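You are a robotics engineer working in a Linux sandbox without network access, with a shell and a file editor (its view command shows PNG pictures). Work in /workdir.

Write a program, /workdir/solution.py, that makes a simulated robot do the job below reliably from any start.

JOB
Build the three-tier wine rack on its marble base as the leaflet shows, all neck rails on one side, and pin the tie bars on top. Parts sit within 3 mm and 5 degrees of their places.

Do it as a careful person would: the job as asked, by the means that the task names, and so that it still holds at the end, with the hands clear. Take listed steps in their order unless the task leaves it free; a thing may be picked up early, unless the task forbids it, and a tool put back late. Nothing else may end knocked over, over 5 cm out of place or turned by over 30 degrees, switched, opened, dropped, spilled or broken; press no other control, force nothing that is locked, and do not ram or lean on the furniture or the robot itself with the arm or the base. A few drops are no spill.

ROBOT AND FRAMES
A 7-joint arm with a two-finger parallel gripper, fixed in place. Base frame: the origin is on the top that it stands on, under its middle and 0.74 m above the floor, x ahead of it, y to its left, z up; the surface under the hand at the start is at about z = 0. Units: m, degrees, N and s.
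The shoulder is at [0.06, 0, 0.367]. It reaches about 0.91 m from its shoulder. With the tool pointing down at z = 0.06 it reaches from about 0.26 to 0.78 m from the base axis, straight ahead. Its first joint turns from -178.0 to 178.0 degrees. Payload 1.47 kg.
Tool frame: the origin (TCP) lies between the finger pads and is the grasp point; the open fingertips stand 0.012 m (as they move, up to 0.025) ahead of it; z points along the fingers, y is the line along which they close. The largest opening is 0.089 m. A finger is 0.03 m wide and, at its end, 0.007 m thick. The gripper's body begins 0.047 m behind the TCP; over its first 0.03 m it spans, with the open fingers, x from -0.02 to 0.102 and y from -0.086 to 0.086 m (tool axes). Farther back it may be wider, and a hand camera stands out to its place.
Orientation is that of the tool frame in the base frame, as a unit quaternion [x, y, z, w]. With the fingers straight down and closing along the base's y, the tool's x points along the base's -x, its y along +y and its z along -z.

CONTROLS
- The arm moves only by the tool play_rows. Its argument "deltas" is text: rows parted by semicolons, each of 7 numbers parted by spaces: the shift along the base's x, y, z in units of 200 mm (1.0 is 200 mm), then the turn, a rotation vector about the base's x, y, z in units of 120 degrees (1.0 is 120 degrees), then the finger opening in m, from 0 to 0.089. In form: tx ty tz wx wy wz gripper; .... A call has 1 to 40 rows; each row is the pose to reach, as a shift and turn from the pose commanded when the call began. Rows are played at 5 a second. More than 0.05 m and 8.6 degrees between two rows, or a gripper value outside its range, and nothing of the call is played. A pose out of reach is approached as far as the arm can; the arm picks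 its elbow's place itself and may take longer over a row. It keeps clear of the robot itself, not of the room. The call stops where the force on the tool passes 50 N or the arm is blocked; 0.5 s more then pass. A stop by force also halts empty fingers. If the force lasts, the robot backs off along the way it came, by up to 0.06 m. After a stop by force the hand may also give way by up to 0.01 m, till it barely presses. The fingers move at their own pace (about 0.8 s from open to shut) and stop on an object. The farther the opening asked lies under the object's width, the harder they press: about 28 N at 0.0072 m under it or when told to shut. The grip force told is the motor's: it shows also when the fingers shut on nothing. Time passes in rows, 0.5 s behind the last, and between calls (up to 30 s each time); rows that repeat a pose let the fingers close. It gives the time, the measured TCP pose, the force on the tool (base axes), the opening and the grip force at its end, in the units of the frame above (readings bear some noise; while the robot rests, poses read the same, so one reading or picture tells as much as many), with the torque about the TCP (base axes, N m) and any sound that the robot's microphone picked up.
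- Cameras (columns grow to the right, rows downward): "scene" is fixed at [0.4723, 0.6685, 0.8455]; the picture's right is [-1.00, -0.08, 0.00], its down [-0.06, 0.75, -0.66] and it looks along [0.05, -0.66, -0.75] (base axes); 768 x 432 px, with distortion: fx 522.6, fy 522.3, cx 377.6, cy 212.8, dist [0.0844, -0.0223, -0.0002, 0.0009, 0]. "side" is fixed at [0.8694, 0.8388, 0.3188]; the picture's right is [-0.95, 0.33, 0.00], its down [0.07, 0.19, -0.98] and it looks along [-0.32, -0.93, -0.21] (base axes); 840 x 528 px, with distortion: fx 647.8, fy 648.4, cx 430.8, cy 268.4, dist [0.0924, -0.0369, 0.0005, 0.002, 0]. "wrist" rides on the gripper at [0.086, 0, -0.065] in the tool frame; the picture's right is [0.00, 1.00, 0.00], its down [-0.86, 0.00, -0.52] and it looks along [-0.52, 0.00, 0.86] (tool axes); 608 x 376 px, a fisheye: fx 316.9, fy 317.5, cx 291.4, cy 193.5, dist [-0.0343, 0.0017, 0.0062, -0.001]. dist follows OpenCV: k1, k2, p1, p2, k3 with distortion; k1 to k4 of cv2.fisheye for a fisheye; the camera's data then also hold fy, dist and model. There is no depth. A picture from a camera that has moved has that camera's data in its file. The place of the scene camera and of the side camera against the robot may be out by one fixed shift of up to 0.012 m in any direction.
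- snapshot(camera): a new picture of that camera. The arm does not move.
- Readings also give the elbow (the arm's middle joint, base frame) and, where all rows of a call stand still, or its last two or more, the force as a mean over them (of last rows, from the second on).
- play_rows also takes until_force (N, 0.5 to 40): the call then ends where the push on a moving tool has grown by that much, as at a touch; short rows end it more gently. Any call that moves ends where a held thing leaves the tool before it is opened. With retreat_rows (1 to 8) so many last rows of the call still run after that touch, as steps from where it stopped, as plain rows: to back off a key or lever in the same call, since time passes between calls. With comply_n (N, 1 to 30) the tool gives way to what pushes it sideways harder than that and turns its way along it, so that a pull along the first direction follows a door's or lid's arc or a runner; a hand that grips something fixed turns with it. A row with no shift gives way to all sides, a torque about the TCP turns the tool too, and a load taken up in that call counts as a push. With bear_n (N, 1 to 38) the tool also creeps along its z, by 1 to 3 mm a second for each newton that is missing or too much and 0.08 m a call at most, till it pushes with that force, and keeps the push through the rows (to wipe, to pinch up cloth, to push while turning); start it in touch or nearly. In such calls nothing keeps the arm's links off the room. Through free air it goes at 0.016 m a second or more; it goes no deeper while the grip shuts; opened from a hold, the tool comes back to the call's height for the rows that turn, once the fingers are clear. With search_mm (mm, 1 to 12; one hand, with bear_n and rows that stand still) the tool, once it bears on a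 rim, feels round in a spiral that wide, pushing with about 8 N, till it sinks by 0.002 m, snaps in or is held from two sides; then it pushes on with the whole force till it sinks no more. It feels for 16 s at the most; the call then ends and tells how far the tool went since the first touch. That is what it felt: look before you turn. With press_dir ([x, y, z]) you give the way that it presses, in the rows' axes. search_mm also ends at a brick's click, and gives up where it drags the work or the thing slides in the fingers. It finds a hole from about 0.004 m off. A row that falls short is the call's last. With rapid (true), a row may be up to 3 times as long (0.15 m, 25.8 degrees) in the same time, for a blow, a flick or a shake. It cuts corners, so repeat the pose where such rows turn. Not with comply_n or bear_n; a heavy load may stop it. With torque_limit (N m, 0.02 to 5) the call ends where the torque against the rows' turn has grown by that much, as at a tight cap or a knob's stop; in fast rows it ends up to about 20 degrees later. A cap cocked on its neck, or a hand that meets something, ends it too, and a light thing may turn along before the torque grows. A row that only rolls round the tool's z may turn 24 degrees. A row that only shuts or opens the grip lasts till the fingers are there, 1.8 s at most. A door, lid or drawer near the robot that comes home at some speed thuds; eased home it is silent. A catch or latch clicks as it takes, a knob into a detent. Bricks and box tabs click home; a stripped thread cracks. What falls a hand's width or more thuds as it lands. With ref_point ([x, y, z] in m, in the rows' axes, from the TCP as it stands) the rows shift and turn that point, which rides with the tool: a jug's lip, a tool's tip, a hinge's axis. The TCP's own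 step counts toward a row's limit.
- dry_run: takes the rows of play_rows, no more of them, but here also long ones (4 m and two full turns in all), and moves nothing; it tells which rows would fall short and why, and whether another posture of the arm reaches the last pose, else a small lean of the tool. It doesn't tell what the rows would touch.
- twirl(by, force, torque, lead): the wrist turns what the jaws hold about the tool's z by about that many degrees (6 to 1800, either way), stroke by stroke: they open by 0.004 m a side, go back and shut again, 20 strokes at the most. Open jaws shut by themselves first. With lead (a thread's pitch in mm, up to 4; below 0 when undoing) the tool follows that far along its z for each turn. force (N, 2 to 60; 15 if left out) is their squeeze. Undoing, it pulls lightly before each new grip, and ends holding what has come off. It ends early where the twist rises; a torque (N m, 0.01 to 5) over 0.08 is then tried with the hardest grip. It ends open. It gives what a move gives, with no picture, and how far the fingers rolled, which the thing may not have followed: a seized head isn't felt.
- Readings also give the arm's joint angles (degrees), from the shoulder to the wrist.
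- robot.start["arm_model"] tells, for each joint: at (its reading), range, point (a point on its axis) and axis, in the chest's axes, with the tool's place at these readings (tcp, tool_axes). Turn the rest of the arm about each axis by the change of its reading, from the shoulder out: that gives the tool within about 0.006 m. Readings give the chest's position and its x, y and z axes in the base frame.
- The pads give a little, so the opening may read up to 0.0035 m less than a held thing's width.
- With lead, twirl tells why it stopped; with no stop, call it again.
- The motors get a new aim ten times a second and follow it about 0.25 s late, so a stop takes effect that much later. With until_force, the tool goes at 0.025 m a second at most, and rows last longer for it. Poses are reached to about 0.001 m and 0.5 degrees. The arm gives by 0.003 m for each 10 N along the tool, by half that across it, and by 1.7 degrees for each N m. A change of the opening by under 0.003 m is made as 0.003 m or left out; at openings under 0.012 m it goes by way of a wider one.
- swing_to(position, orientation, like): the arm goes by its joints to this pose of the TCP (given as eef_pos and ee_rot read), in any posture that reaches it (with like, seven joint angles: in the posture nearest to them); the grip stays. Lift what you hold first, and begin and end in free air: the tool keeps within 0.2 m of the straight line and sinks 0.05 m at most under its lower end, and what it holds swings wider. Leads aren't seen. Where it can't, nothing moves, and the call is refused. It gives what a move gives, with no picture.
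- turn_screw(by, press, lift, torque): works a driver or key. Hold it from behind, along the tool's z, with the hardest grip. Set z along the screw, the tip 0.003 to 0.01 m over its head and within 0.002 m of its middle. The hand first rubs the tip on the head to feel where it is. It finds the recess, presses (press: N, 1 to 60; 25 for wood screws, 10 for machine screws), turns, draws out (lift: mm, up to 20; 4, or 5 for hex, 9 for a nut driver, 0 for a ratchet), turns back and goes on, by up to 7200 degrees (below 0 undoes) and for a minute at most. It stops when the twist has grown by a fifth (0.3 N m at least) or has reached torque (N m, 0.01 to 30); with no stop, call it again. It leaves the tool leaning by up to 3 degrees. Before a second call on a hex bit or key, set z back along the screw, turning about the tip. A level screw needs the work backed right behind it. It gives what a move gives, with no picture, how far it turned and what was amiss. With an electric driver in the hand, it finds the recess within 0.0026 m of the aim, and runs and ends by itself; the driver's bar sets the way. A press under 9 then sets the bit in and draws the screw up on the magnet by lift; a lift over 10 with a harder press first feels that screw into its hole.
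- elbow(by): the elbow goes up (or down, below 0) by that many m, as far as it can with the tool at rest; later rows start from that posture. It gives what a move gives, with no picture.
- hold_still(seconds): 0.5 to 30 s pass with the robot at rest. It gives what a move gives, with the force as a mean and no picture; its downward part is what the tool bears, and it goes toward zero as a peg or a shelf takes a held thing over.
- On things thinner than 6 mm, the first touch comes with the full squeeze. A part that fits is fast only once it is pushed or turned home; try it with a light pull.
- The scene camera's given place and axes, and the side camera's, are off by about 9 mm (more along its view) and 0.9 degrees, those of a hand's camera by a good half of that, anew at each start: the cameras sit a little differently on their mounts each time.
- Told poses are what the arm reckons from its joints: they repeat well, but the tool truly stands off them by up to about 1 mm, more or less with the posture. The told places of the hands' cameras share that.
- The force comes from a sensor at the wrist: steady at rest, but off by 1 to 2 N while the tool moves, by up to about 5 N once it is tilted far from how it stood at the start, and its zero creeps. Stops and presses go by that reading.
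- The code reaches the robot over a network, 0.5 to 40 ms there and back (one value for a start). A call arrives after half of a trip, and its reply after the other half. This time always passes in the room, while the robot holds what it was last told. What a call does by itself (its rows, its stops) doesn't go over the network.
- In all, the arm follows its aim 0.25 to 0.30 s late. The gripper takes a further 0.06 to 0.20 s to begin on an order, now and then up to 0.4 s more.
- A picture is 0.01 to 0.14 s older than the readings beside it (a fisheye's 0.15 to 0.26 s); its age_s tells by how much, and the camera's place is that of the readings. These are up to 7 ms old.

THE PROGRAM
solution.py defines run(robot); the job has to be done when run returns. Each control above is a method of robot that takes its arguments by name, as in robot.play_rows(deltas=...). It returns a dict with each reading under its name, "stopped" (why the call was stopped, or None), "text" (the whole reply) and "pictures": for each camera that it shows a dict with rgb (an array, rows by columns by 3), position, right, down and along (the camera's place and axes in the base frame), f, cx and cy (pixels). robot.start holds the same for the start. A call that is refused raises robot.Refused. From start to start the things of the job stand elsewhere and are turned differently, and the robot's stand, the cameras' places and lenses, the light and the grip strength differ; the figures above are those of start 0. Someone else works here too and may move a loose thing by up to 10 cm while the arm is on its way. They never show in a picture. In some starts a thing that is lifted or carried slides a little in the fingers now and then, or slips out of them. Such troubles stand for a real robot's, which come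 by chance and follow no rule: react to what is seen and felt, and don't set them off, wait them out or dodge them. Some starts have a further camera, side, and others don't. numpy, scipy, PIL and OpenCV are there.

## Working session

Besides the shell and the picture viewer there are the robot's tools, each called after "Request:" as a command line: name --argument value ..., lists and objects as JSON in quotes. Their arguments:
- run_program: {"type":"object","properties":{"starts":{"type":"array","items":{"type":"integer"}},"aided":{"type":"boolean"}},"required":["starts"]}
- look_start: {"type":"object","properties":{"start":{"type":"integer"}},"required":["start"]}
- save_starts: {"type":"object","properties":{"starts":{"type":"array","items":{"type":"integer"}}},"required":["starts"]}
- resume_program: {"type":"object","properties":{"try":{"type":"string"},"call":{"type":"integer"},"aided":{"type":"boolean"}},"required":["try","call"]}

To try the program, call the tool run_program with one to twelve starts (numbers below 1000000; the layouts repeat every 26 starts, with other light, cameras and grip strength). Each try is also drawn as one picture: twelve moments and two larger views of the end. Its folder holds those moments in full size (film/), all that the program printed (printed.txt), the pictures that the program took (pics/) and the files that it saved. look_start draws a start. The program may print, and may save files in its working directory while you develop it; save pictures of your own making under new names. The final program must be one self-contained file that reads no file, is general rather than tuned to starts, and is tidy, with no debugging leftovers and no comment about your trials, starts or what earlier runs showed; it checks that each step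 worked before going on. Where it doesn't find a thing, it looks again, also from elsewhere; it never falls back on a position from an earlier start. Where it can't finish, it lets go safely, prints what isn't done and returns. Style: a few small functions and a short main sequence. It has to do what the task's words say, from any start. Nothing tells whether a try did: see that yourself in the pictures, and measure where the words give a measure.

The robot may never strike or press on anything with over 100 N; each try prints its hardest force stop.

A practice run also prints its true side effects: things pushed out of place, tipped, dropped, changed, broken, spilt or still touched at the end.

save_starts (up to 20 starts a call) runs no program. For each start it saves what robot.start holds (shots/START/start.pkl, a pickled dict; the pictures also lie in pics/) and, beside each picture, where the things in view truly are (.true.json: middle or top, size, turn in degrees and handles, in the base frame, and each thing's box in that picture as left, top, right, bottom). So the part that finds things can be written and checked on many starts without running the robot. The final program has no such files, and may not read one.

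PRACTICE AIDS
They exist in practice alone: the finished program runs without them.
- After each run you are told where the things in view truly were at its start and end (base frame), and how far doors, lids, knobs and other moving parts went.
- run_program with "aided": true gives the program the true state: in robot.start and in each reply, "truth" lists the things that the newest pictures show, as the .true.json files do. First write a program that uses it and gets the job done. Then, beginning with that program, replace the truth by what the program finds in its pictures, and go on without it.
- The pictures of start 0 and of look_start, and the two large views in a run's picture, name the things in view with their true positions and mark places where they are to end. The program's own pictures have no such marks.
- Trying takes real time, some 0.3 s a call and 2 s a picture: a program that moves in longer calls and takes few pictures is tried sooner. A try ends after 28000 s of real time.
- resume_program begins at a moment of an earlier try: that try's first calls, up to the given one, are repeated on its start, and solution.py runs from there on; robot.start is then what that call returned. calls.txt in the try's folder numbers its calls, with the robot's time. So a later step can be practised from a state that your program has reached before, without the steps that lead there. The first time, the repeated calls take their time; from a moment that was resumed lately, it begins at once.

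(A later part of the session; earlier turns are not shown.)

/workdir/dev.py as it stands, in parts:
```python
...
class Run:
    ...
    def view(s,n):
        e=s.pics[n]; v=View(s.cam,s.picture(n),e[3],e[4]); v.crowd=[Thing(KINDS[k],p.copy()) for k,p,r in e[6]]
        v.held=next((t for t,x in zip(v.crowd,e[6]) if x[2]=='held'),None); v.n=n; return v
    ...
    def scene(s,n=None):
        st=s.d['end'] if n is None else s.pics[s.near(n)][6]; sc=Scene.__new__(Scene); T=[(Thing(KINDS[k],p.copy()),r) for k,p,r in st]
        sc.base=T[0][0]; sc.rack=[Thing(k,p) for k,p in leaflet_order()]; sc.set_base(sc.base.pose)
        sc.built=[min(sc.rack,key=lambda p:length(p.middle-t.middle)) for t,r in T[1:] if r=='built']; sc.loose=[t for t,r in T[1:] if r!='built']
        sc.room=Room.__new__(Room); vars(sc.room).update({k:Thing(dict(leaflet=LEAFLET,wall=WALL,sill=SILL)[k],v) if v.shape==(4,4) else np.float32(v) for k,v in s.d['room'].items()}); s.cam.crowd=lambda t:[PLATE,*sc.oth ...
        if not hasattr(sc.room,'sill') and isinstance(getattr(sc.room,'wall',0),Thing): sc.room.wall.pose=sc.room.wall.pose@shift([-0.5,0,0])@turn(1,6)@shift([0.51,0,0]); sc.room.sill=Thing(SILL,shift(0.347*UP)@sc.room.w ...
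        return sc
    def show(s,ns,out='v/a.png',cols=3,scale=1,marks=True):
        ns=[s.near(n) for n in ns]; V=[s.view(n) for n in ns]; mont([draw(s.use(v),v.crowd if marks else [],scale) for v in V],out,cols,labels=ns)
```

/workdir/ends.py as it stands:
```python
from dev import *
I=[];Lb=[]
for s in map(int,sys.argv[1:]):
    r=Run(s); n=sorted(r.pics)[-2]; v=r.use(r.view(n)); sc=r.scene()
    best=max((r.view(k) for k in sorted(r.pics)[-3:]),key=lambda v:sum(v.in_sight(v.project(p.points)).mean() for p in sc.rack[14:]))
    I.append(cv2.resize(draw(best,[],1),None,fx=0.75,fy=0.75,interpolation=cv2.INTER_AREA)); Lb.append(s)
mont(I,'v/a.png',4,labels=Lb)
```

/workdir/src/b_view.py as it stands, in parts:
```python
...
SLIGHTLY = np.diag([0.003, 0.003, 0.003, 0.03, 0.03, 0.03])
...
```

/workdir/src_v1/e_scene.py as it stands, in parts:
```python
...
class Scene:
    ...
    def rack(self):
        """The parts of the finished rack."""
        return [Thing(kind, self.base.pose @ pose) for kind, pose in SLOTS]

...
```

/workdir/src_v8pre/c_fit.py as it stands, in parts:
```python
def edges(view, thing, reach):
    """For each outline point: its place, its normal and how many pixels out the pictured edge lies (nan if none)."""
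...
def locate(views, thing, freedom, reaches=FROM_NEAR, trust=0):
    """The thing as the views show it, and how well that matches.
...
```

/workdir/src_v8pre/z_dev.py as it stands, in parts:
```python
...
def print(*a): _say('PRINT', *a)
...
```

Request:
run_program --starts '[334,335,336,337,338,339,340,341,342,343,344,345]'

```text
start 334: the program ran to its end; ended at 958 s after 460 calls; force stops 0; side effects: none; picture: runs/030_start334/film.png
truly, at the start (base frame, m): marble base middle [0.463, 0.168, 0.018], turned 90.0 degrees; neck rail middle [0.734, 0.387, 0.02], turned 180.0 degrees; belly rail middle [0.819, 0.212, 0.02], turned -147.0 degrees; rack post middle [0.374, -0.091, 0.053], turned -146.0 degrees; rack post middle [0.33, -0.12, 0.053], turned -146.0 degrees; rack post middle [0.287, -0.149, 0.053], turned -146.0 degrees; rack post middle [0.244, -0.177, 0.053], turned -146.0 degrees; neck rail middle [0.759, 0.253, 0.02], turned -158.0 degrees; belly rail middle [0.634, -0.076, 0.02], turned -141.0 degrees; rack post middle [0.402, -0.134, 0.053], turned -146.0 degrees; rack post middle [0.359, -0.163, 0.053], turned -146.0 degrees; rack post middle [0.316, -0.192, 0.053], turned -146.0 degrees; rack post middle [0.272, -0.221, 0.053], turned -146.0 degrees; neck rail middle [0.851, 0.142, 0.02], turned 34.0 degrees; belly rail middle [0.879, 0.065, 0.02], turned -153.0 degrees; tie bar middle [0.248, 0.067, 0.007], turned -165.0 degrees
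truly, at the end (base frame, m): marble base middle [0.463, 0.168, 0.018], turned 90.0 degrees; neck rail middle [0.409, 0.168, 0.04], turned -90.0 degrees; belly rail middle [0.518, 0.168, 0.04], turned -90.0 degrees; rack post middle [0.519, 0.066, 0.091], turned -119.0 degrees; rack post middle [0.518, 0.27, 0.091], turned -105.0 degrees; rack post middle [0.408, 0.269, 0.193], turned -90.0 degrees; rack post middle [0.518, 0.27, 0.193], turned -74.0 degrees; neck rail middle [0.409, 0.168, 0.244], turned -90.0 degrees; belly rail middle [0.519, 0.168, 0.142], turned -90.0 degrees; rack post middle [0.41, 0.066, 0.091], turned -120.0 degrees; rack post middle [0.409, 0.27, 0.091], turned -90.0 degrees; rack post middle [0.409, 0.066, 0.193], turned -119.0 degrees; rack post middle [0.519, 0.066, 0.193], turned -90.0 degrees; neck rail middle [0.409, 0.167, 0.142], turned 90.0 degrees; belly rail middle [0.519, 0.169, 0.244], turned 90.0 degrees; tie bar middle [0.463, 0.27, 0.271], turned -180.0 degrees
built 20 calls 460 setbacks 1

start 335: the program ran to its end; ended at 1012 s after 489 calls; force stops 0; side effects: none; picture: runs/030_start335/film.png
truly, at the start (base frame, m): marble base middle [0.367, 0.311, 0.018], turned -125.0 degrees; neck rail middle [0.184, 0.501, 0.02], turned -140.0 degrees; belly rail middle [0.578, 0.517, 0.02], turned -121.0 degrees; rack post middle [0.477, 0.128, 0.053], turned -102.0 degrees; rack post middle [0.466, 0.077, 0.053], turned -102.0 degrees; rack post middle [0.456, 0.026, 0.053], turned -102.0 degrees; rack post middle [0.445, -0.025, 0.053], turned -102.0 degrees; neck rail middle [0.455, 0.703, 0.02], turned -97.0 degrees; belly rail middle [0.537, 0.32, 0.02], turned -129.0 degrees;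 rack post middle [0.527, 0.117, 0.053], turned -102.0 degrees; rack post middle [0.517, 0.066, 0.053], turned -102.0 degrees; rack post middle [0.507, 0.015, 0.053], turned -102.0 degrees; rack post middle [0.496, -0.036, 0.053], turned -102.0 degrees; neck rail middle [0.517, 0.595, 0.02], turned -114.0 degrees; belly rail middle [0.675, 0.545, 0.02], turned 50.0 degrees; tie bar middle [0.23, -0.012, 0.007], turned -35.0 degrees
truly, at the end (base frame, m): marble base middle [0.367, 0.311, 0.018], turned -125.0 degrees; neck rail middle [0.322, 0.342, 0.142], turned -125.0 degrees; belly rail middle [0.413, 0.28, 0.04], turned -125.0 degrees; rack post middle [0.265, 0.259, 0.091], turned -80.0 degrees; rack post middle [0.382, 0.426, 0.091], turned -80.0 degrees; rack post middle [0.38, 0.426, 0.193], turned -80.0 degrees; rack post middle [0.471, 0.363, 0.193], turned -64.0 degrees; neck rail middle [0.323, 0.342, 0.244], turned -125.0 degrees; belly rail middle [0.412, 0.279, 0.244], turned -125.0 degrees; rack post middle [0.355, 0.196, 0.091], turned -95.0 degrees; rack post middle [0.471, 0.364, 0.091], turned -95.0 degrees; rack post middle [0.264, 0.259, 0.193], turned -80.0 degrees; rack post middle [0.354, 0.196, 0.193], turned -50.0 degrees; neck rail middle [0.323, 0.342, 0.04], turned -125.0 degrees; belly rail middle [0.413, 0.28, 0.142], turned 55.0 degrees; tie bar middle [0.31, 0.227, 0.271], turned -35.0 degrees
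built 20 calls 489 setbacks 2

start 336: the program ran to its end; ended at 1143 s after 534 calls; force stops 0; side effects: none; picture: runs/030_start336/film.png
truly, at the start (base frame, m): marble base middle [0.449, -0.223, 0.018], turned -104.0 degrees; neck rail middle [0.694, -0.101, 0.02], turned 0.0 degrees; belly rail middle [0.696, -0.321, 0.02], turned 176.0 degrees; rack post middle [0.29, -0.288, 0.053], turned 170.0 degrees; rack post middle [0.239, -0.279, 0.053], turned 170.0 degrees; rack post middle [0.187, -0.271, 0.053], turned 170.0 degrees; rack post middle [0.136, -0.262, 0.053], turned 170.0 degrees; neck rail middle [0.712, -0.192, 0.02], turned 161.0 degrees; belly rail middle [0.712, -0.365, 0.02], turned 174.0 degrees; rack post middle [0.281, -0.339, 0.053], turned 170.0 degrees; rack post middle [0.23, -0.331, 0.053], turned 170.0 degrees; rack post middle [0.179, -0.322, 0.053], turned 170.0 degrees; rack post middle [0.127, -0.313, 0.053], turned 170.0 degrees; neck rail middle [0.706, -0.261, 0.02], turned -4.0 degrees; belly rail middle [0.713, -0.417, 0.02], turned 179.0 degrees; tie bar middle [0.201, -0.047, 0.007], turned 72.0 degrees
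truly, at the end (base frame, m): marble base middle [0.449, -0.223, 0.018], turned -104.0 degrees; neck rail middle [0.396, -0.21, 0.244], turned -105.0 degrees; belly rail middle [0.502, -0.237, 0.244], turned 75.0 degrees; rack post middle [0.37, -0.308, 0.091], turned -179.0 degrees; rack post middle [0.527, -0.138, 0.091], turned -149.0 degrees; rack post middle [0.422, -0.112, 0.193], turned -149.0 degrees; rack post middle [0.528, -0.139, 0.193], turned -133.0 degrees; neck rail middle [0.396, -0.21, 0.04], turned 75.0 degrees; belly rail middle [0.502, -0.237, 0.142], turned 76.0 degrees; rack post middle [0.478, -0.335, 0.091], turned -179.0 degrees; rack post middle [0.422, -0.111, 0.091], turned -149.0 degrees; rack post middle [0.371, -0.309, 0.193], turned 180.0 degrees; rack post middle [0.477, -0.336, 0.193], turned -148.0 degrees; neck rail middle [0.396, -0.21, 0.142], turned -104.0 degrees; belly rail middle [0.503, -0.237, 0.04], turned 76.0 degrees; tie bar middle [0.424, -0.322, 0.271], turned -14.0 degrees
built 20 calls 534 setbacks 2

start 337: the program ran to its end; ended at 1338 s after 593 calls; force stops 0; side effects: none; picture: runs/030_start337/film.png
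truly, at the start (base frame, m): marble base middle [0.44, 0.143, 0.018], turned -48.0 degrees; neck rail middle [0.466, 0.405, 0.02], turned -53.0 degrees; belly rail middle [0.76, 0.264, 0.02], turned -132.0 degrees; rack post middle [0.339, -0.049, 0.053], turned -130.0 degrees; rack post middle [0.305, -0.088, 0.053], turned -130.0 degrees; rack post middle [0.272, -0.128, 0.053], turned -130.0 degrees; rack post middle [0.238, -0.168, 0.053], turned -130.0 degrees; neck rail middle [0.649, 0.349, 0.02], turned -138.0 degrees; belly rail middle [0.625, -0.074, 0.02], turned -162.0 degrees; rack post middle [0.379, -0.082, 0.053], turned -130.0 degrees; rack post middle [0.345, -0.122, 0.053], turned -130.0 degrees; rack post middle [0.311, -0.162, 0.053], turned -130.0 degrees; rack post middle [0.278, -0.201, 0.053], turned -130.0 degrees; neck rail middle [0.704, 0.313, 0.02], turned -143.0 degrees; belly rail middle [0.76, 0.179, 0.02], turned -142.0 degrees; tie bar middle [0.281, 0.276, 0.007], turned 31.0 degrees
truly, at the end (base frame, m): marble base middle [0.44, 0.143, 0.018], turned -48.0 degrees; neck rail middle [0.399, 0.107, 0.04], turned 132.0 degrees; belly rail middle [0.481, 0.18, 0.142], turned 132.0 degrees; rack post middle [0.55, 0.105, 0.091], turned -123.0 degrees; rack post middle [0.414, 0.256, 0.091], turned -93.0 degrees; rack post middle [0.332, 0.183, 0.193], turned -108.0 degrees; rack post middle [0.413, 0.256, 0.193], turned -47.0 degrees; neck rail middle [0.399, 0.107, 0.244], turned 132.0 degrees; belly rail middle [0.482, 0.18, 0.244], turned 132.0 degrees; rack post middle [0.468, 0.03, 0.091], turned -138.0 degrees; rack post middle [0.332, 0.183, 0.091], turned -108.0 degrees; rack post middle [0.468, 0.03, 0.193],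 turned -139.0 degrees; rack post middle [0.55, 0.104, 0.193], turned -78.0 degrees; neck rail middle [0.4, 0.107, 0.142], turned 132.0 degrees; belly rail middle [0.481, 0.18, 0.04], turned 132.0 degrees; tie bar middle [0.372, 0.219, 0.271], turned 42.0 degrees
built 20 calls 593 setbacks 6

start 338: the program ran to its end; ended at 874 s after 419 calls; force stops 0; side effects: none; picture: runs/030_start338/film.png
truly, at the start (base frame, m): marble base middle [0.462, -0.002, 0.018], turned -139.0 degrees; neck rail middle [0.441, 0.267, 0.02], turned 24.0 degrees; belly rail middle [0.746, 0.135, 0.02], turned -156.0 degrees; rack post middle [0.384, -0.182, 0.053], turned -138.0 degrees; rack post middle [0.346, -0.217, 0.053], turned -138.0 degrees; rack post middle [0.307, -0.252, 0.053], turned -138.0 degrees; rack post middle [0.269, -0.287, 0.053], turned -138.0 degrees; neck rail middle [0.637, 0.244, 0.02], turned -120.0 degrees; belly rail middle [0.757, 0.026, 0.02], turned 49.0 degrees; rack post middle [0.419, -0.221, 0.053], turned -138.0 degrees; rack post middle [0.381, -0.255, 0.053], turned -138.0 degrees; rack post middle [0.342, -0.29, 0.053], turned -138.0 degrees; rack post middle [0.303, -0.325, 0.053], turned -138.0 degrees; neck rail middle [0.683, 0.184, 0.02], turned -138.0 degrees; belly rail middle [0.648, -0.24, 0.02], turned 118.0 degrees; tie bar middle [0.14, -0.335, 0.007], turned 174.0 degrees
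truly, at the end (base frame, m): marble base middle [0.462, -0.002, 0.018], turned -139.0 degrees; neck rail middle [0.426, 0.039, 0.04], turned 42.0 degrees; belly rail middle [0.498, -0.044, 0.04], turned -139.0 degrees; rack post middle [0.35, -0.029, 0.091], turned -138.0 degrees; rack post middle [0.575, 0.024, 0.091], turned -139.0 degrees; rack post middle [0.575, 0.024, 0.193], turned -103.0 degrees; rack post middle [0.502, 0.106, 0.193], turned -33.0 degrees; neck rail middle [0.426, 0.039, 0.244], turned -139.0 degrees; belly rail middle [0.499, -0.044, 0.142], turned 42.0 degrees; rack post middle [0.422, -0.111, 0.091], turned -153.0 degrees; rack post middle [0.502, 0.106, 0.091], turned -124.0 degrees; rack post middle [0.422, -0.111, 0.193], turned -108.0 degrees; rack post middle [0.349, -0.029, 0.193], turned -48.0 degrees; neck rail middle [0.426, 0.039, 0.142], turned -138.0 degrees; belly rail middle [0.499, -0.043, 0.244], turned -139.0 degrees; tie bar middle [0.386, -0.069, 0.271], turned 132.0 degrees
built 20 calls 419 setbacks 1

start 339: the program ran to its end; ended at 1292 s after 566 calls; force stops 0; side effects: none; picture: runs/030_start339/film.png
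truly, at the start (base frame, m): marble base middle [0.416, -0.294, 0.018], turned 172.0 degrees; neck rail middle [0.728, -0.113, 0.02], turned -27.0 degrees; belly rail middle [0.711, -0.361, 0.02], turned 173.0 degrees; rack post middle [0.16, -0.324, 0.053], turned 161.0 degrees; rack post middle [0.111, -0.307, 0.053], turned 161.0 degrees; rack post middle [0.062, -0.289, 0.053], turned 161.0 degrees; rack post middle [0.013, -0.272, 0.053], turned 161.0 degrees; neck rail middle [0.747, -0.233, 0.02], turned 164.0 degrees; belly rail middle [0.699, -0.412, 0.02], turned 171.0 degrees; rack post middle [0.143, -0.373, 0.053], turned 161.0 degrees; rack post middle [0.094, -0.356, 0.053], turned 161.0 degrees; rack post middle [0.045, -0.338, 0.053], turned 161.0 degrees; rack post middle [-0.004, -0.321, 0.053], turned 161.0 degrees; neck rail middle [0.718, -0.311, 0.02], turned 175.0 degrees; belly rail middle [0.546, -0.469, 0.02], turned -15.0 degrees; tie bar middle [0.404, -0.131, 0.007], turned -33.0 degrees
truly, at the end (base frame, m): marble base middle [0.416, -0.294, 0.018], turned 172.0 degrees; neck rail middle [0.408, -0.348, 0.142], turned -8.0 degrees; belly rail middle [0.424, -0.239, 0.142], turned 172.0 degrees; rack post middle [0.524, -0.253, 0.091], turned -158.0 degrees; rack post middle [0.322, -0.226, 0.091], turned -173.0 degrees; rack post middle [0.307, -0.334, 0.193], turned 172.0 degrees; rack post middle [0.322, -0.225, 0.193], turned -143.0 degrees; neck rail middle [0.408, -0.348, 0.244], turned 172.0 degrees; belly rail middle [0.424, -0.239, 0.244], turned 172.0 degrees; rack post middle [0.509, -0.362, 0.091], turned -173.0 degrees; rack post middle [0.307, -0.334, 0.091], turned 172.0 degrees; rack post middle [0.509,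 -0.362, 0.193], turned -173.0 degrees; rack post middle [0.524, -0.253, 0.193], turned -128.0 degrees; neck rail middle [0.408, -0.348, 0.04], turned 172.0 degrees; belly rail middle [0.423, -0.239, 0.04], turned -8.0 degrees; tie bar middle [0.314, -0.279, 0.271], turned -98.0 degrees
built 20 calls 566 setbacks 6

start 340: the program ran to its end; ended at 971 s after 465 calls; force stops 0; side effects: none; picture: runs/030_start340/film.png
truly, at the start (base frame, m): marble base middle [0.416, -0.369, 0.018], turned 83.0 degrees; neck rail middle [0.472, -0.098, 0.02], turned 24.0 degrees; belly rail middle [0.676, -0.355, 0.02], turned 178.0 degrees; rack post middle [0.237, -0.351, 0.053], turned 178.0 degrees; rack post middle [0.185, -0.35, 0.053], turned 178.0 degrees; rack post middle [0.133, -0.349, 0.053], turned 178.0 degrees; rack post middle [0.081, -0.347, 0.053], turned 178.0 degrees; neck rail middle [0.695, -0.239, 0.02], turned -177.0 degrees; belly rail middle [0.657, -0.4, 0.02], turned -179.0 degrees; rack post middle [0.236, -0.403, 0.053], turned 178.0 degrees; rack post middle [0.184, -0.402, 0.053], turned 178.0 degrees; rack post middle [0.132, -0.401, 0.053], turned 178.0 degrees; rack post middle [0.08, -0.399, 0.053], turned 178.0 degrees; neck rail middle [0.706, -0.293, 0.02], turned 178.0 degrees; belly rail middle [0.707, -0.473, 0.02], turned -179.0 degrees; tie bar middle [0.192, -0.11, 0.007], turned 139.0 degrees
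truly, at the end (base frame, m): marble base middle [0.416, -0.369, 0.018], turned 83.0 degrees; neck rail middle [0.361, -0.363, 0.244], turned -97.0 degrees; belly rail middle [0.47, -0.376, 0.142], turned 83.0 degrees; rack post middle [0.458, -0.476, 0.091], turned 173.0 degrees; rack post middle [0.483, -0.274, 0.091], turned -172.0 degrees; rack post middle [0.373, -0.261, 0.193], turned -172.0 degrees; rack post middle [0.483, -0.274, 0.193], turned -127.0 degrees; neck rail middle [0.362, -0.363, 0.04], turned 83.0 degrees; belly rail middle [0.471, -0.376, 0.04], turned 83.0 degrees; rack post middle [0.35, -0.464, 0.091], turned 173.0 degrees; rack post middle [0.374, -0.262, 0.091], turned -172.0 degrees; rack post middle [0.349, -0.464, 0.193], turned 173.0 degrees; rack post middle [0.458, -0.477, 0.193], turned -142.0 degrees; neck rail middle [0.362, -0.363, 0.142], turned 83.0 degrees; belly rail middle [0.471, -0.375, 0.244], turned 83.0 degrees; tie bar middle [0.428, -0.268, 0.271], turned 173.0 degrees
built 20 calls 465 setbacks 1

start 341: the program ran to its end; ended at 1565 s after 661 calls; force stops 0; side effects: none; picture: runs/030_start341/film.png
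truly, at the start (base frame, m): marble base middle [0.13, 0.323, 0.018], turned -167.0 degrees; neck rail middle [0.056, 0.598, 0.02], turned 104.0 degrees; belly rail middle [0.278, 0.7, 0.02], turned -83.0 degrees; rack post middle [0.361, 0.131, 0.053], turned -46.0 degrees; rack post middle [0.397, 0.094, 0.053], turned -46.0 degrees; rack post middle [0.433, 0.057, 0.053], turned -46.0 degrees; rack post middle [0.47, 0.019, 0.053], turned -46.0 degrees; neck rail middle [0.165, 0.579, 0.02], turned -76.0 degrees; belly rail middle [0.343, 0.64, 0.02], turned -84.0 degrees; rack post middle [0.398, 0.167, 0.053], turned -46.0 degrees; rack post middle [0.434, 0.13, 0.053], turned -46.0 degrees; rack post middle [0.47, 0.093, 0.053], turned -46.0 degrees; rack post middle [0.507, 0.056, 0.053], turned -46.0 degrees; neck rail middle [0.231, 0.643, 0.02], turned -82.0 degrees; belly rail middle [0.391, 0.65, 0.02], turned -83.0 degrees; tie bar middle [0.173, 0.142, 0.007], turned -47.0 degrees
truly, at the end (base frame, m): marble base middle [0.13, 0.323, 0.018], turned -167.0 degrees; neck rail middle [0.118, 0.376, 0.04], turned 13.0 degrees; belly rail middle [0.142, 0.269, 0.04], turned 13.0 degrees; rack post middle [0.242, 0.292, 0.193], turned -18.0 degrees; rack post middle [0.218, 0.399, 0.193], turned 27.0 degrees; rack post middle [0.242, 0.293, 0.091], turned 99.0 degrees; rack post middle [0.043, 0.247, 0.091], turned 43.0 degrees; neck rail middle [0.119, 0.377, 0.244], turned -168.0 degrees; belly rail middle [0.142, 0.27, 0.142], turned -167.0 degrees; rack post middle [0.043, 0.248, 0.193], turned 8.0 degrees; rack post middle [0.018, 0.355, 0.193], turned 58.0 degrees; rack post middle [0.218, 0.399, 0.091], turned 27.0 degrees; rack post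 middle [0.019, 0.355, 0.091], turned 58.0 degrees; neck rail middle [0.119, 0.377, 0.142], turned -168.0 degrees; belly rail middle [0.142, 0.27, 0.244], turned -168.0 degrees; tie bar middle [0.229, 0.345, 0.271], turned 102.0 degrees
built 20 calls 661 setbacks 8

start 342: the program ran to its end; ended at 1109 s after 506 calls; force stops 0; side effects: none; picture: runs/030_start342/film.png
truly, at the start (base frame, m): marble base middle [0.51, 0.198, 0.018], turned 124.0 degrees; neck rail middle [0.723, 0.29, 0.02], turned -145.0 degrees; belly rail middle [0.782, 0.27, 0.02], turned -140.0 degrees; rack post middle [0.457, -0.12, 0.053], turned -138.0 degrees; rack post middle [0.419, -0.155, 0.053], turned -138.0 degrees; rack post middle [0.38, -0.19, 0.053], turned -138.0 degrees; rack post middle [0.342, -0.225, 0.053], turned -138.0 degrees; neck rail middle [0.707, 0.412, 0.02], turned 15.0 degrees; belly rail middle [0.87, 0.149, 0.02], turned -138.0 degrees; rack post middle [0.492, -0.159, 0.053], turned -138.0 degrees; rack post middle [0.454, -0.194, 0.053], turned -138.0 degrees; rack post middle [0.415, -0.229, 0.053], turned -138.0 degrees; rack post middle [0.377, -0.264, 0.053], turned -138.0 degrees; neck rail middle [0.849, 0.252, 0.02], turned 34.0 degrees; belly rail middle [0.653, -0.11, 0.02], turned -22.0 degrees; tie bar middle [0.385, 0.082, 0.007], turned -43.0 degrees
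truly, at the end (base frame, m): marble base middle [0.51, 0.198, 0.018], turned 124.0 degrees; neck rail middle [0.465, 0.168, 0.04], turned 125.0 degrees; belly rail middle [0.556, 0.23, 0.04], turned 124.0 degrees; rack post middle [0.523, 0.083, 0.091], turned -131.0 degrees; rack post middle [0.498, 0.314, 0.091], turned -101.0 degrees; rack post middle [0.406, 0.252, 0.193], turned -101.0 degrees; rack post middle [0.498, 0.314, 0.193], turned -69.0 degrees; neck rail middle [0.465, 0.167, 0.142], turned -55.0 degrees; belly rail middle [0.556, 0.23, 0.142], turned -55.0 degrees; rack post middle [0.613, 0.146, 0.091], turned -116.0 degrees; rack post middle [0.406, 0.251, 0.091], turned -101.0 degrees; rack post middle [0.523, 0.083, 0.193], turned -131.0 degrees; rack post middle [0.614, 0.146, 0.193], turned -85.0 degrees; neck rail middle [0.465, 0.167, 0.244], turned 125.0 degrees; belly rail middle [0.555, 0.23, 0.244], turned -55.0 degrees; tie bar middle [0.568, 0.115, 0.271], turned 34.0 degrees
built 20 calls 506 setbacks 1

start 343: the program ran to its end; ended at 1272 s after 550 calls; force stops 0; side effects: none; picture: runs/030_start343/film.png
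truly, at the start (base frame, m): marble base middle [0.444, -0.305, 0.018], turned 178.0 degrees; neck rail middle [0.715, -0.27, 0.02], turned 165.0 degrees; belly rail middle [0.741, -0.396, 0.02], turned 172.0 degrees; rack post middle [0.264, -0.404, 0.053], turned 176.0 degrees; rack post middle [0.212, -0.4, 0.053], turned 176.0 degrees; rack post middle [0.161, -0.397, 0.053], turned 176.0 degrees; rack post middle [0.109, -0.393, 0.053], turned 176.0 degrees; neck rail middle [0.694, -0.077, 0.02], turned 20.0 degrees; belly rail middle [0.701, -0.458, 0.02], turned 178.0 degrees; rack post middle [0.261, -0.456, 0.053], turned 176.0 degrees; rack post middle [0.209, -0.452, 0.053], turned 176.0 degrees; rack post middle [0.157, -0.449, 0.053], turned 176.0 degrees; rack post middle [0.105, -0.445, 0.053], turned 176.0 degrees; neck rail middle [0.786, -0.345, 0.02], turned 175.0 degrees; belly rail middle [0.709, -0.503, 0.02], turned 176.0 degrees; tie bar middle [0.281, -0.066, 0.007], turned 86.0 degrees
truly, at the end (base frame, m): marble base middle [0.444, -0.305, 0.018], turned 178.0 degrees; neck rail middle [0.446, -0.25, 0.244], turned 178.0 degrees; belly rail middle [0.441, -0.36, 0.04], turned 177.0 degrees; rack post middle [0.344, -0.247, 0.091], turned 177.0 degrees; rack post middle [0.548, -0.255, 0.091], turned -168.0 degrees; rack post middle [0.344, -0.246, 0.193], turned 178.0 degrees; rack post middle [0.339, -0.356, 0.193], turned -152.0 degrees; neck rail middle [0.446, -0.251, 0.04], turned -2.0 degrees; belly rail middle [0.441, -0.36, 0.244], turned -2.0 degrees; rack post middle [0.339, -0.355, 0.091], turned 178.0 degrees; rack post middle [0.543, -0.365, 0.091], turned -167.0 degrees; rack post middle [0.548, -0.255, 0.193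], turned -169.0 degrees; rack post middle [0.543, -0.365, 0.193], turned -137.0 degrees; neck rail middle [0.447, -0.25, 0.142], turned 177.0 degrees; belly rail middle [0.441, -0.36, 0.142], turned 177.0 degrees; tie bar middle [0.545, -0.309, 0.271], turned 87.0 degrees
built 20 calls 550 setbacks 2

start 344: the program ran to its end; ended at 878 s after 428 calls; force stops 0; side effects: none; picture: runs/030_start344/film.png
truly, at the start (base frame, m): marble base middle [0.421, -0.326, 0.018], turned -91.0 degrees; neck rail middle [0.763, -0.098, 0.02], turned 163.0 degrees; belly rail middle [0.665, 0.101, 0.02], turned 3.0 degrees; rack post middle [0.226, -0.262, 0.053], turned -179.0 degrees; rack post middle [0.174, -0.263, 0.053], turned -179.0 degrees; rack post middle [0.122, -0.263, 0.053], turned -179.0 degrees; rack post middle [0.07, -0.264, 0.053], turned -179.0 degrees; neck rail middle [0.469, -0.045, 0.02], turned -103.0 degrees; belly rail middle [0.711, -0.282, 0.02], turned -174.0 degrees; rack post middle [0.227, -0.314, 0.053], turned -179.0 degrees; rack post middle [0.175, -0.315, 0.053], turned -179.0 degrees; rack post middle [0.123, -0.315, 0.053], turned -179.0 degrees; rack post middle [0.071, -0.316, 0.053], turned -179.0 degrees; neck rail middle [0.7, -0.2, 0.02], turned 179.0 degrees; belly rail middle [0.761, -0.342, 0.02], turned -168.0 degrees; tie bar middle [0.158, -0.092, 0.007], turned -88.0 degrees
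truly, at the end (base frame, m): marble base middle [0.421, -0.326, 0.018], turned -91.0 degrees; neck rail middle [0.366, -0.325, 0.142], turned 88.0 degrees; belly rail middle [0.476, -0.327, 0.244], turned -92.0 degrees; rack post middle [0.473, -0.429, 0.091], turned 178.0 degrees; rack post middle [0.479, -0.225, 0.091], turned -166.0 degrees; rack post middle [0.368, -0.223, 0.193], turned -166.0 degrees; rack post middle [0.479, -0.225, 0.193], turned -122.0 degrees; neck rail middle [0.366, -0.324, 0.244], turned 88.0 degrees; belly rail middle [0.476, -0.327, 0.142], turned 88.0 degrees; rack post middle [0.362, -0.427, 0.091], turned 163.0 degrees; rack post middle [0.369, -0.223, 0.091], turned -166.0 degrees; rack post middle [0.363, -0.426, 0.193], turned 163.0 degrees; rack post middle [0.474, -0.43, 0.193], turned -136.0 degrees; neck rail middle [0.366, -0.325, 0.04], turned 88.0 degrees; belly rail middle [0.476, -0.327, 0.04], turned 88.0 degrees; tie bar middle [0.424, -0.224, 0.271], turned -1.0 degrees
built 20 calls 428 setbacks 1

start 345: the program ran to its end; ended at 1062 s after 483 calls; force stops 0; side effects: none; picture: runs/030_start345/film.png
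truly, at the start (base frame, m): marble base middle [0.407, -0.162, 0.018], turned -176.0 degrees; neck rail middle [0.665, 0.035, 0.02], turned 155.0 degrees; belly rail middle [0.699, -0.251, 0.02], turned 178.0 degrees; rack post middle [0.175, -0.243, 0.053], turned -179.0 degrees; rack post middle [0.123, -0.244, 0.053], turned -179.0 degrees; rack post middle [0.071, -0.246, 0.053], turned -179.0 degrees; rack post middle [0.019, -0.247, 0.053], turned -179.0 degrees; neck rail middle [0.698, -0.125, 0.02], turned 164.0 degrees; belly rail middle [0.71, -0.299, 0.02], turned 177.0 degrees; rack post middle [0.176, -0.295, 0.053], turned -179.0 degrees; rack post middle [0.124, -0.296, 0.053], turned -179.0 degrees; rack post middle [0.072, -0.298, 0.053], turned -179.0 degrees; rack post middle [0.02, -0.299, 0.053], turned -179.0 degrees; neck rail middle [0.698, -0.202, 0.02], turned 175.0 degrees; belly rail middle [0.695, -0.396, 0.02], turned 178.0 degrees; tie bar middle [0.188, -0.062, 0.007], turned -48.0 degrees
truly, at the end (base frame, m): marble base middle [0.407, -0.162, 0.018], turned -176.0 degrees; neck rail middle [0.403, -0.108, 0.244], turned -176.0 degrees; belly rail middle [0.411, -0.217, 0.142], turned -176.0 degrees; rack post middle [0.309, -0.224, 0.091], turned -177.0 degrees; rack post middle [0.513, -0.211, 0.091], turned -161.0 degrees; rack post middle [0.512, -0.21, 0.193], turned -116.0 degrees; rack post middle [0.504, -0.1, 0.193], turned -56.0 degrees; neck rail middle [0.403, -0.108, 0.04], turned -176.0 degrees; belly rail middle [0.411, -0.217, 0.04], turned -176.0 degrees; rack post middle [0.301, -0.115, 0.091], turned -161.0 degrees; rack post middle [0.504, -0.1, 0.091], turned -146.0 degrees; rack post middle [0.309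, -0.224, 0.193], turned -131.0 degrees; rack post middle [0.301, -0.114, 0.193], turned -71.0 degrees; neck rail middle [0.403, -0.108, 0.142], turned -176.0 degrees; belly rail middle [0.411, -0.217, 0.244], turned -176.0 degrees; tie bar middle [0.508, -0.155, 0.271], turned -86.0 degrees
built 20 calls 483 setbacks 3
```

```bash
cd /workdir && cp -r src src_v8 && python3 ends.py 334 335 336 337 338 339 340 341 342 343 344 345; for s in 334 335 336 337 338 339 340 341 342 343 344 345; do echo "== $s"; grep -E "PRINT|TESTDROP|RACK|DRAG" runs/030_start$s/trace.txt | cut -c1-130; done
```

```text
== 334
  48   97.5  TESTDROP neck rail b (72.8 -67.1 97.9)
  50  100.5 PRINT Setback: the neck rail slipped out of the fingers.
 460  957.9 PRINT The wine rack is built and pinned.
== 335
 105  215.4  TESTDROP belly rail b (310.4 -6.9 96.4)
 107  217.8 PRINT Setback: the belly rail slipped out of the fingers.
 318  642.7 PRINT Setback: the neck rail slipped out of the fingers.
 489 1012.4 PRINT The wine rack is built and pinned.
== 336
 357  711.0 PRINT Setback: the pin slipped out of the fingers.
 374  775.8  TESTDROP pin b (-223.1 152.0 87.7)
 376  778.3 PRINT Setback: the pin slipped out of the fingers.
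 383  794.0  RACK 17 -> [0, 1, 2, 3, 4, 5, 6, 7, 8, 9, 10, 11, 12, 13, 15]
 534 1142.5 PRINT The wine rack is built and pinned.
== 337
  55  105.8 PRINT Setback: the neck rail slipped out of the fingers.
 159  398.5  TESTDROP tie bar b (149.1 -141.8 101.3)
 161  402.3 PRINT Setback: the tie bar slipped out of the fingers.
 182  451.2 PRINT Setback: the tie bar slipped out of the fingers.
 385  858.7 PRINT Setback: the belly rail slipped out of the fingers.
 399  895.4 PRINT Setback: the belly rail could not be gripped.
 473 1047.0 PRINT Setback: the pin slipped out of the fingers.
 593 1337.6 PRINT The wine rack is built and pinned.
== 338
 288  571.0  TESTDROP tie bar b (-370.7 -66.7 159.3)
 290  573.7 PRINT Setback: the tie bar slipped out of the fingers.
 419  874.4 PRINT The wine rack is built and pinned.
== 339
  46   91.0 PRINT Setback: the neck rail could not be gripped.
 137  292.6  TESTDROP post b (136.1 131.6 147.1)
 139  295.1 PRINT Setback: the post slipped out of the fingers.
 174  412.9 PRINT Setback: the pin slipped out of the fingers.
 421  927.9 PRINT Setback: the tie bar slipped out of the fingers.
 454 1012.8 PRINT Setback: the pin slipped out of the fingers.
 509 1159.5 PRINT Setback: the pin slipped out of the fingers.
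 566 1291.8 PRINT The wine rack is built and pinned.
== 340
  82  170.4  TESTDROP belly rail b (-133.2 93.5 134.1)
  84  173.5 PRINT Setback: the belly rail slipped out of the fingers.
 465  971.3 PRINT The wine rack is built and pinned.
== 341
 110  244.5  TESTDROP tie bar b (184.4 -455.1 150.2)
 112  247.1 PRINT Setback: the tie bar slipped out of the fingers.
 200  444.3 PRINT Setback: the post slipped out of the fingers.
 299  684.5 PRINT Setback: the pin is not where it was.
 314  744.3 PRINT Setback: the pin slipped out of the fingers.
 427 1015.8 PRINT Setback: the belly rail slipped out of the fingers.
 444 1057.4 PRINT Setback: the belly rail slipped out of the fingers.
 501 1174.5 PRINT Setback: the tie bar slipped out of the fingers.
 593 1384.0 PRINT Setback: the pin slipped out of the fingers.
 661 1564.7 PRINT The wine rack is built and pinned.
== 342
  75  157.4  TESTDROP neck rail b (-134.8 -271.0 139.4)
  77  159.8 PRINT Setback: the neck rail slipped out of the fingers.
 506 1108.8 PRINT The wine rack is built and pinned.
== 343
  48   94.8  TESTDROP neck rail b (165.8 39.3 106.4)
  50   97.3 PRINT Setback: the neck rail slipped out of the fingers.
 117  258.3 PRINT Setback: the neck rail is not where it was.
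 550 1272.3 PRINT The wine rack is built and pinned.
== 344
 315  620.3 PRINT Setback: the tie bar slipped out of the fingers.
 428  878.1 PRINT The wine rack is built and pinned.
== 345
  89  170.3  TESTDROP tie bar b (-46.8 163.1 75.7)
  91  172.8 PRINT Setback: the tie bar slipped out of the fingers.
 109  216.0 PRINT Setback: the tie bar slipped out of the fingers.
 126  278.2 PRINT Setback: the tie bar slipped out of the fingers.
 483 1061.9 PRINT The wine rack is built and pinned.
```

View /workdir/v/a.png

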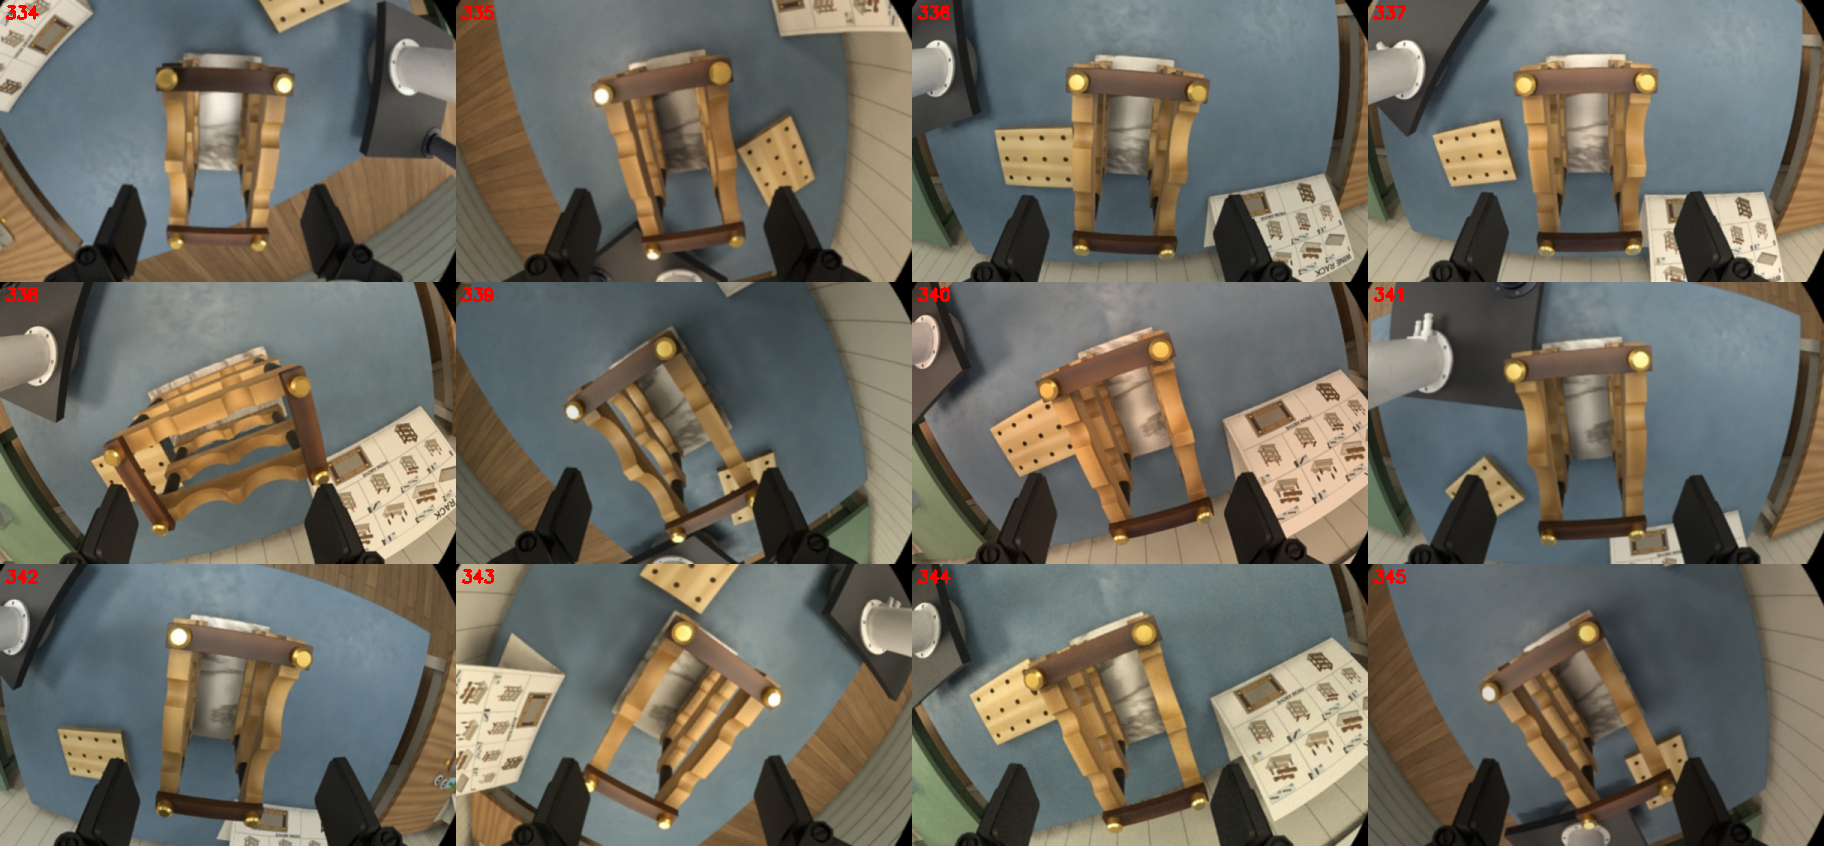

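```bash
cd /workdir && awk '$1>=390 && $1<=408' runs/030_start337/trace.txt | cut -c1-170 | head -30; echo; awk '$1>=36 && $1<=60' runs/030_start339/trace.txt | cut -c1-170 | head -30; echo; awk '$1>=345 && $1<=400' runs/030_start336/trace.txt | cut -c1-170 | head -50
```

```text
 393  874.8  stock 3 views; missing [] fallen [] 1s
 393  874.8 INSTALL 13 belly rail cpu 160
 393  874.8  pick belly rail (626.2 -74.3 20.0) up 1.00 cost 0.47 pitch 0 tip (0.0 -0.0 21.7) open 0.037 aside [] az -7 r 0.57 z 0.05 tw 25
 396  887.5    fit belly rail  (0.2 0.1 0.0) [-0.  -0.   0.1] m 0.98>0.98
 397  892.1    play_rows 6 stopped in row 20: the force o   (627.5 -75.0 62.5) F [0.3, -0.1, -0.3] T [0.02, 0.04, 0.0] g 0.0371 
 399  895.4 PRINT Setback: the belly rail could not be gripped.

  37   56.7  mount (1.3 2.4 -5.6) [-0.28  0.38  0.14] base (415.6 -294.1 10.0) m 0.98
  37   56.7  stock 12 views; missing [] fallen [] 14s
  37   56.7  mount (1.4 2.0 -5.2) [-0.32  0.37  0.1 ] base (415.5 -294.0 10.0) m 0.99
  37   56.7 INSTALL 0 neck rail cpu 18
  37   56.7  pick neck rail (717.9 -311.6 20.0) up 1.00 cost 0.61 pitch 10 tip (-3.0 0.0 13.3) open 0.037 aside [] az -25 r 0.73 z 0.04 tw 20
  40   79.5    fit neck rail  (-0.4 0.1 -0.1) [-0.   0.   0.1] m 0.98>0.98
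  44   86.8    fit neck rail  (-0.5 -0.0 0.3) [ 0.  -0.2 -0.1] m 0.56>0.58
  44   86.8    fit neck rail  (-0.6 0.0 0.2) [-0.  -0.2 -0.1] m 0.68>0.69
  44   86.8    fit neck rail  (-0.4 -0.0 0.3) [ 0.  -0.1 -0.1] m 0.47>0.48
  44   86.8    fit neck rail  (-0.5 0.0 0.3) [ 0.  -0.2 -0.1] m 0.73>0.73
  44   86.8    fit neck rail  (-0.2 -0.0 0.3) [ 0.  -0.1 -0.1] m 0.42>0.43
  44   86.8    fit neck rail  (-0.5 0.0 0.3) [ 0.  -0.2 -0.1] m 0.76>0.77
  44   86.8    fit neck rail  (-0.1 -0.0 0.3) [ 0.  -0.1 -0.1] m 0.43>0.44
  44   86.8    fit neck rail  (0.3 0.0 0.6) [ 0.  -0.2 -0.1] m 0.73>0.77
  44   86.8    fit neck rail  (-0.1 -0.0 0.4) [ 0.  -0.1 -0.1] m 0.46>0.44
  46   91.0 PRINT Setback: the neck rail could not be gripped.
  57  109.7  stock 3 views; missing [] fallen [] 1s
  57  109.7 INSTALL 0 neck rail cpu 21
  57  109.7  pick neck rail (785.0 -317.6 20.0) up 1.00 cost 1.37 pitch 30 tip (-4.5 0.0 22.2) open 0.037 aside [] az -23 r 0.78 z 0.04 tw 19

 345  682.8    let go; on base (-101.5 56.2 269.5) gave (-0.2 0.1 -1.0)
 349  686.8    fit pin  (-0.6 1.0 -0.4) [0.1 0.  0. ] m 0.21>0.64
 349  686.8 INSTALL 17 pin cpu 78
 349  686.8  pick pin (313.2 -465.2 22.0) up 1.00 cost 0.47 pitch 0 tip (-0.0 0.0 32.0) open 0.036 aside [] az -61 r 0.53 z 0.06 tw 4
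 352  701.0    fit pin  (-1.0 -0.1 0.0) [-0. -0. -0.] m 0.39>0.64
 356  709.4    play_rows  stopped in row 4: the held thi   (312.6 -464.2 113.0) F [0.1, -0.1, 0.1] T [-0.01, 0.02, -0.01] g 0.0 
 357  711.0 PRINT Setback: the pin slipped out of the fingers.
 366  728.1  stock 3 views; missing [] fallen [('pin', '(309.3 -477.5 9.2)')] 8s
 366  728.1  PARK pin (309.3 -477.5 9.2)
 366  728.1  pick pin (309.3 -477.5 9.2) up 0.27 cost 2.35 pitch 45 tip (-2.1 -0.0 27.8) open 0.036 aside ['(30.6 25.7 35.0)'] az -63 r 0.55 z 0.03 tw -47
 369  759.6    fit pin  (0.6 0.4 -0.4) [0. 0. 0.] m 0.46>0.67
 369  759.6    fit pin  (-2.0 0.2 1.1) [0. 0. 0.] m 0.31>0.53
 369  759.6    fit pin  (1.1 0.3 -0.6) [0.1 0.  0.1] m 0.20>0.25
 369  759.6    fit pin  (0.3 0.3 -0.2) [0.  0.  0.1] m 0.33>0.39
 369  759.6    fit pin  (0.4 0.2 -0.2) [0. 0. 0.] m 0.24>0.25
 369  759.6    fit pin  (-0.6 0.1 0.3) [0. 0. 0.] m 0.27>0.31
 369  759.6    fit pin  (-0.0 -0.3 0.0) [0. 0. 0.] m 0.07>0.09
 369  759.6    fit pin  (0.0 -0.2 0.0) [-0. -0. -0.] m 0.18>0.20
 369  759.6    fit pin  (0.2 -0.1 -0.1) [-0. -0. -0.] m 0.10>0.12
 374  775.8  TESTDROP pin b (-223.1 152.0 87.7)
 376  778.3 PRINT Setback: the pin slipped out of the fingers.
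 383  794.0  RACK 17 -> [0, 1, 2, 3, 4, 5, 6, 7, 8, 9, 10, 11, 12, 13, 15]
 383  794.0  stock 3 views; missing [] fallen [('pin', '(343.8 -406.7 8.8)')] 7s
 383  794.0  PARK tie bar (428.7 -323.8 271.0)
 383  794.0  PARK pin (343.8 -406.7 8.8)
 383  794.0  pick pin (343.8 -406.7 8.8) up 0.21 cost 2.23 pitch 45 tip (-2.1 0.0 27.8) open 0.036 aside [] az -56 r 0.49 z 0.03 tw 58
 389  829.2    fit pin  (-0.3 0.5 -0.2) [ 0. -0. -0.] m 0.56>0.84
 389  829.2    fit pin  (3.4 0.5 2.2) [ 0.  -0.  -0.1] m 0.29>0.73
 389  829.2    fit pin  (-4.3 0.4 -2.8) [ 0. -0. -0.] m 0.24>0.81
 389  829.2    fit pin  (-0.1 0.5 -0.0) [-0.  0.  0.] m 0.21>0.34
 389  829.2    fit pin  (-0.6 0.1 -0.4) [ 0. -0. -0.] m 0.14>0.18
 389  829.2    fit pin  (0.7 0.5 0.4) [-0.  0.  0.] m 0.15>0.22
 389  829.2    fit pin  (-0.2 0.1 -0.1) [-0.  0.  0.] m 0.14>0.13
 389  829.2    fit pin  (0.6 0.5 0.4) [-0.  0.  0.] m 0.10>0.17
 389  829.2    fit pin  (-0.3 0.1 -0.2) [ 0. -0. -0.] m 0.06>0.06
 393  838.9  place
 396  844.8    fit pin HELD (-0.3 0.2 0.6) [ 0.1 -0.  -0. ] m 0.74>0.65
 396  844.8    fit post holder  (-0.5 0.4 0.5) [ 0. -0.  0.] m 0.81>0.97
 398  850.7    let go; on base (-153.7 135.1 27.4) gave (0.1 -0.1 -0.5)
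```

```bash
cd /workdir && python3 - <<'E'
from dev import *
r=Run(336); ns=[n for n in r.pics if 377<=n<=383]+[n for n in r.pics if 358<=n<=366]; print(ns); r.show(ns)
sc=r.scene(ns[0]); V=[r.view(n) for n in ns[:3]]
bar=sc.rack[14]
for v in V: 
    o=edges(v,bar,3)[2]; print(len(o), np.sum(np.abs(o)<1.2))
seen,score=locate(V,bar,SLIGHTLY/2,trust=3); print(score,(seen.middle-bar.middle)*1000)
E
awk '$1>=400 && $1<=470' runs/030_start336/trace.txt | grep -v " fit " | cut -c1-170 | head -50;  awk '$1>=399 && $1<=412' runs/030_start337/trace.txt | cut -c1-170 | head
```

```text
[379, 381, 383, 360, 362, 366]
114 31
0 0
0 0
1.1318681318681318 [ 9.53053496 -3.02753047  0.05885531]
 401  854.9  PARK tie bar (428.7 -323.8 271.0)
 401  854.9  PARK pin (370.9 -308.5 270.5)
 401  854.9  pick pin (370.9 -308.5 270.5) up 1.00 cost 0.66 pitch 0 tip (-0.0 0.0 34.0) open 0.036 aside [] az -44 r 0.44 z 0.31 tw 30
 408  886.5  place
 412  895.8    let go; on base (-157.1 187.3 27.4) gave (-0.7 0.2 -0.4)
 415  899.8 INSTALL 14 tie bar cpu 159
 415  899.8  pick tie bar (428.7 -323.8 271.0) up 1.00 cost 0.18 pitch 0 tip (0.0 0.0 -10.0) open 0.039 aside [] az -41 r 0.49 z 0.28 tw 26
 423  921.4  place
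 427  929.1    play_rows 15    (424.1 -322.0 279.7) F [-0.1, -0.6, 5.4] T [0.14, 0.14, 0.0] g 0.0236 
 427  929.1    let go; on base (-102.1 0.1 271.7) gave (1.0 0.2 -2.7)
 431  933.3 INSTALL 16 pin cpu 161
 431  933.3  pick pin (399.4 -477.4 22.0) up 1.00 cost 0.47 pitch 0 tip (-0.0 0.0 32.0) open 0.036 aside [] az -54 r 0.59 z 0.06 tw -2
 438  956.8  place
 442  963.0    hole (0.5 -0.7 0.0)
 446  973.3    play_rows 6 stopped in row 13: the force o   (371.2 -308.9 308.3) F [-0.1, -0.1, 1.3] T [0.04, 0.06, 0.0] g 0.02 
 446  973.3    let go; on base (-102.4 54.3 273.3) gave (0.0 0.0 0.0)
 450  977.1 INSTALL 17 pin cpu 170
 450  977.1  pick pin (281.0 -339.3 29.0) up 1.00 cost 0.54 pitch 0 tip (0.0 0.0 32.0) open 0.036 aside [] az -56 r 0.40 z 0.06 tw 2
 459  998.9  place
 463 1004.3    hole (0.0 -1.2 0.0)
 467 1014.6    play_rows 6 stopped in row 11: the force o   (477.9 -335.9 309.6) F [-0.1, -0.1, 1.2] T [0.02, 0.06, -0.01] g 0.02 
 467 1014.6    let go; on base (-102.2 -55.5 274.6) gave (0.0 0.0 0.0)
 399  895.4 PRINT Setback: the belly rail could not be gripped.
 409  913.2  stock 3 views; missing [] fallen [] 1s
 409  913.2 INSTALL 13 belly rail cpu 166
 409  913.2  pick belly rail (575.9 -105.7 20.0) up 1.00 cost 0.29 pitch 0 tip (0.0 -0.0 9.7) open 0.037 aside [] az -11 r 0.53 z 0.03 tw 30
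```

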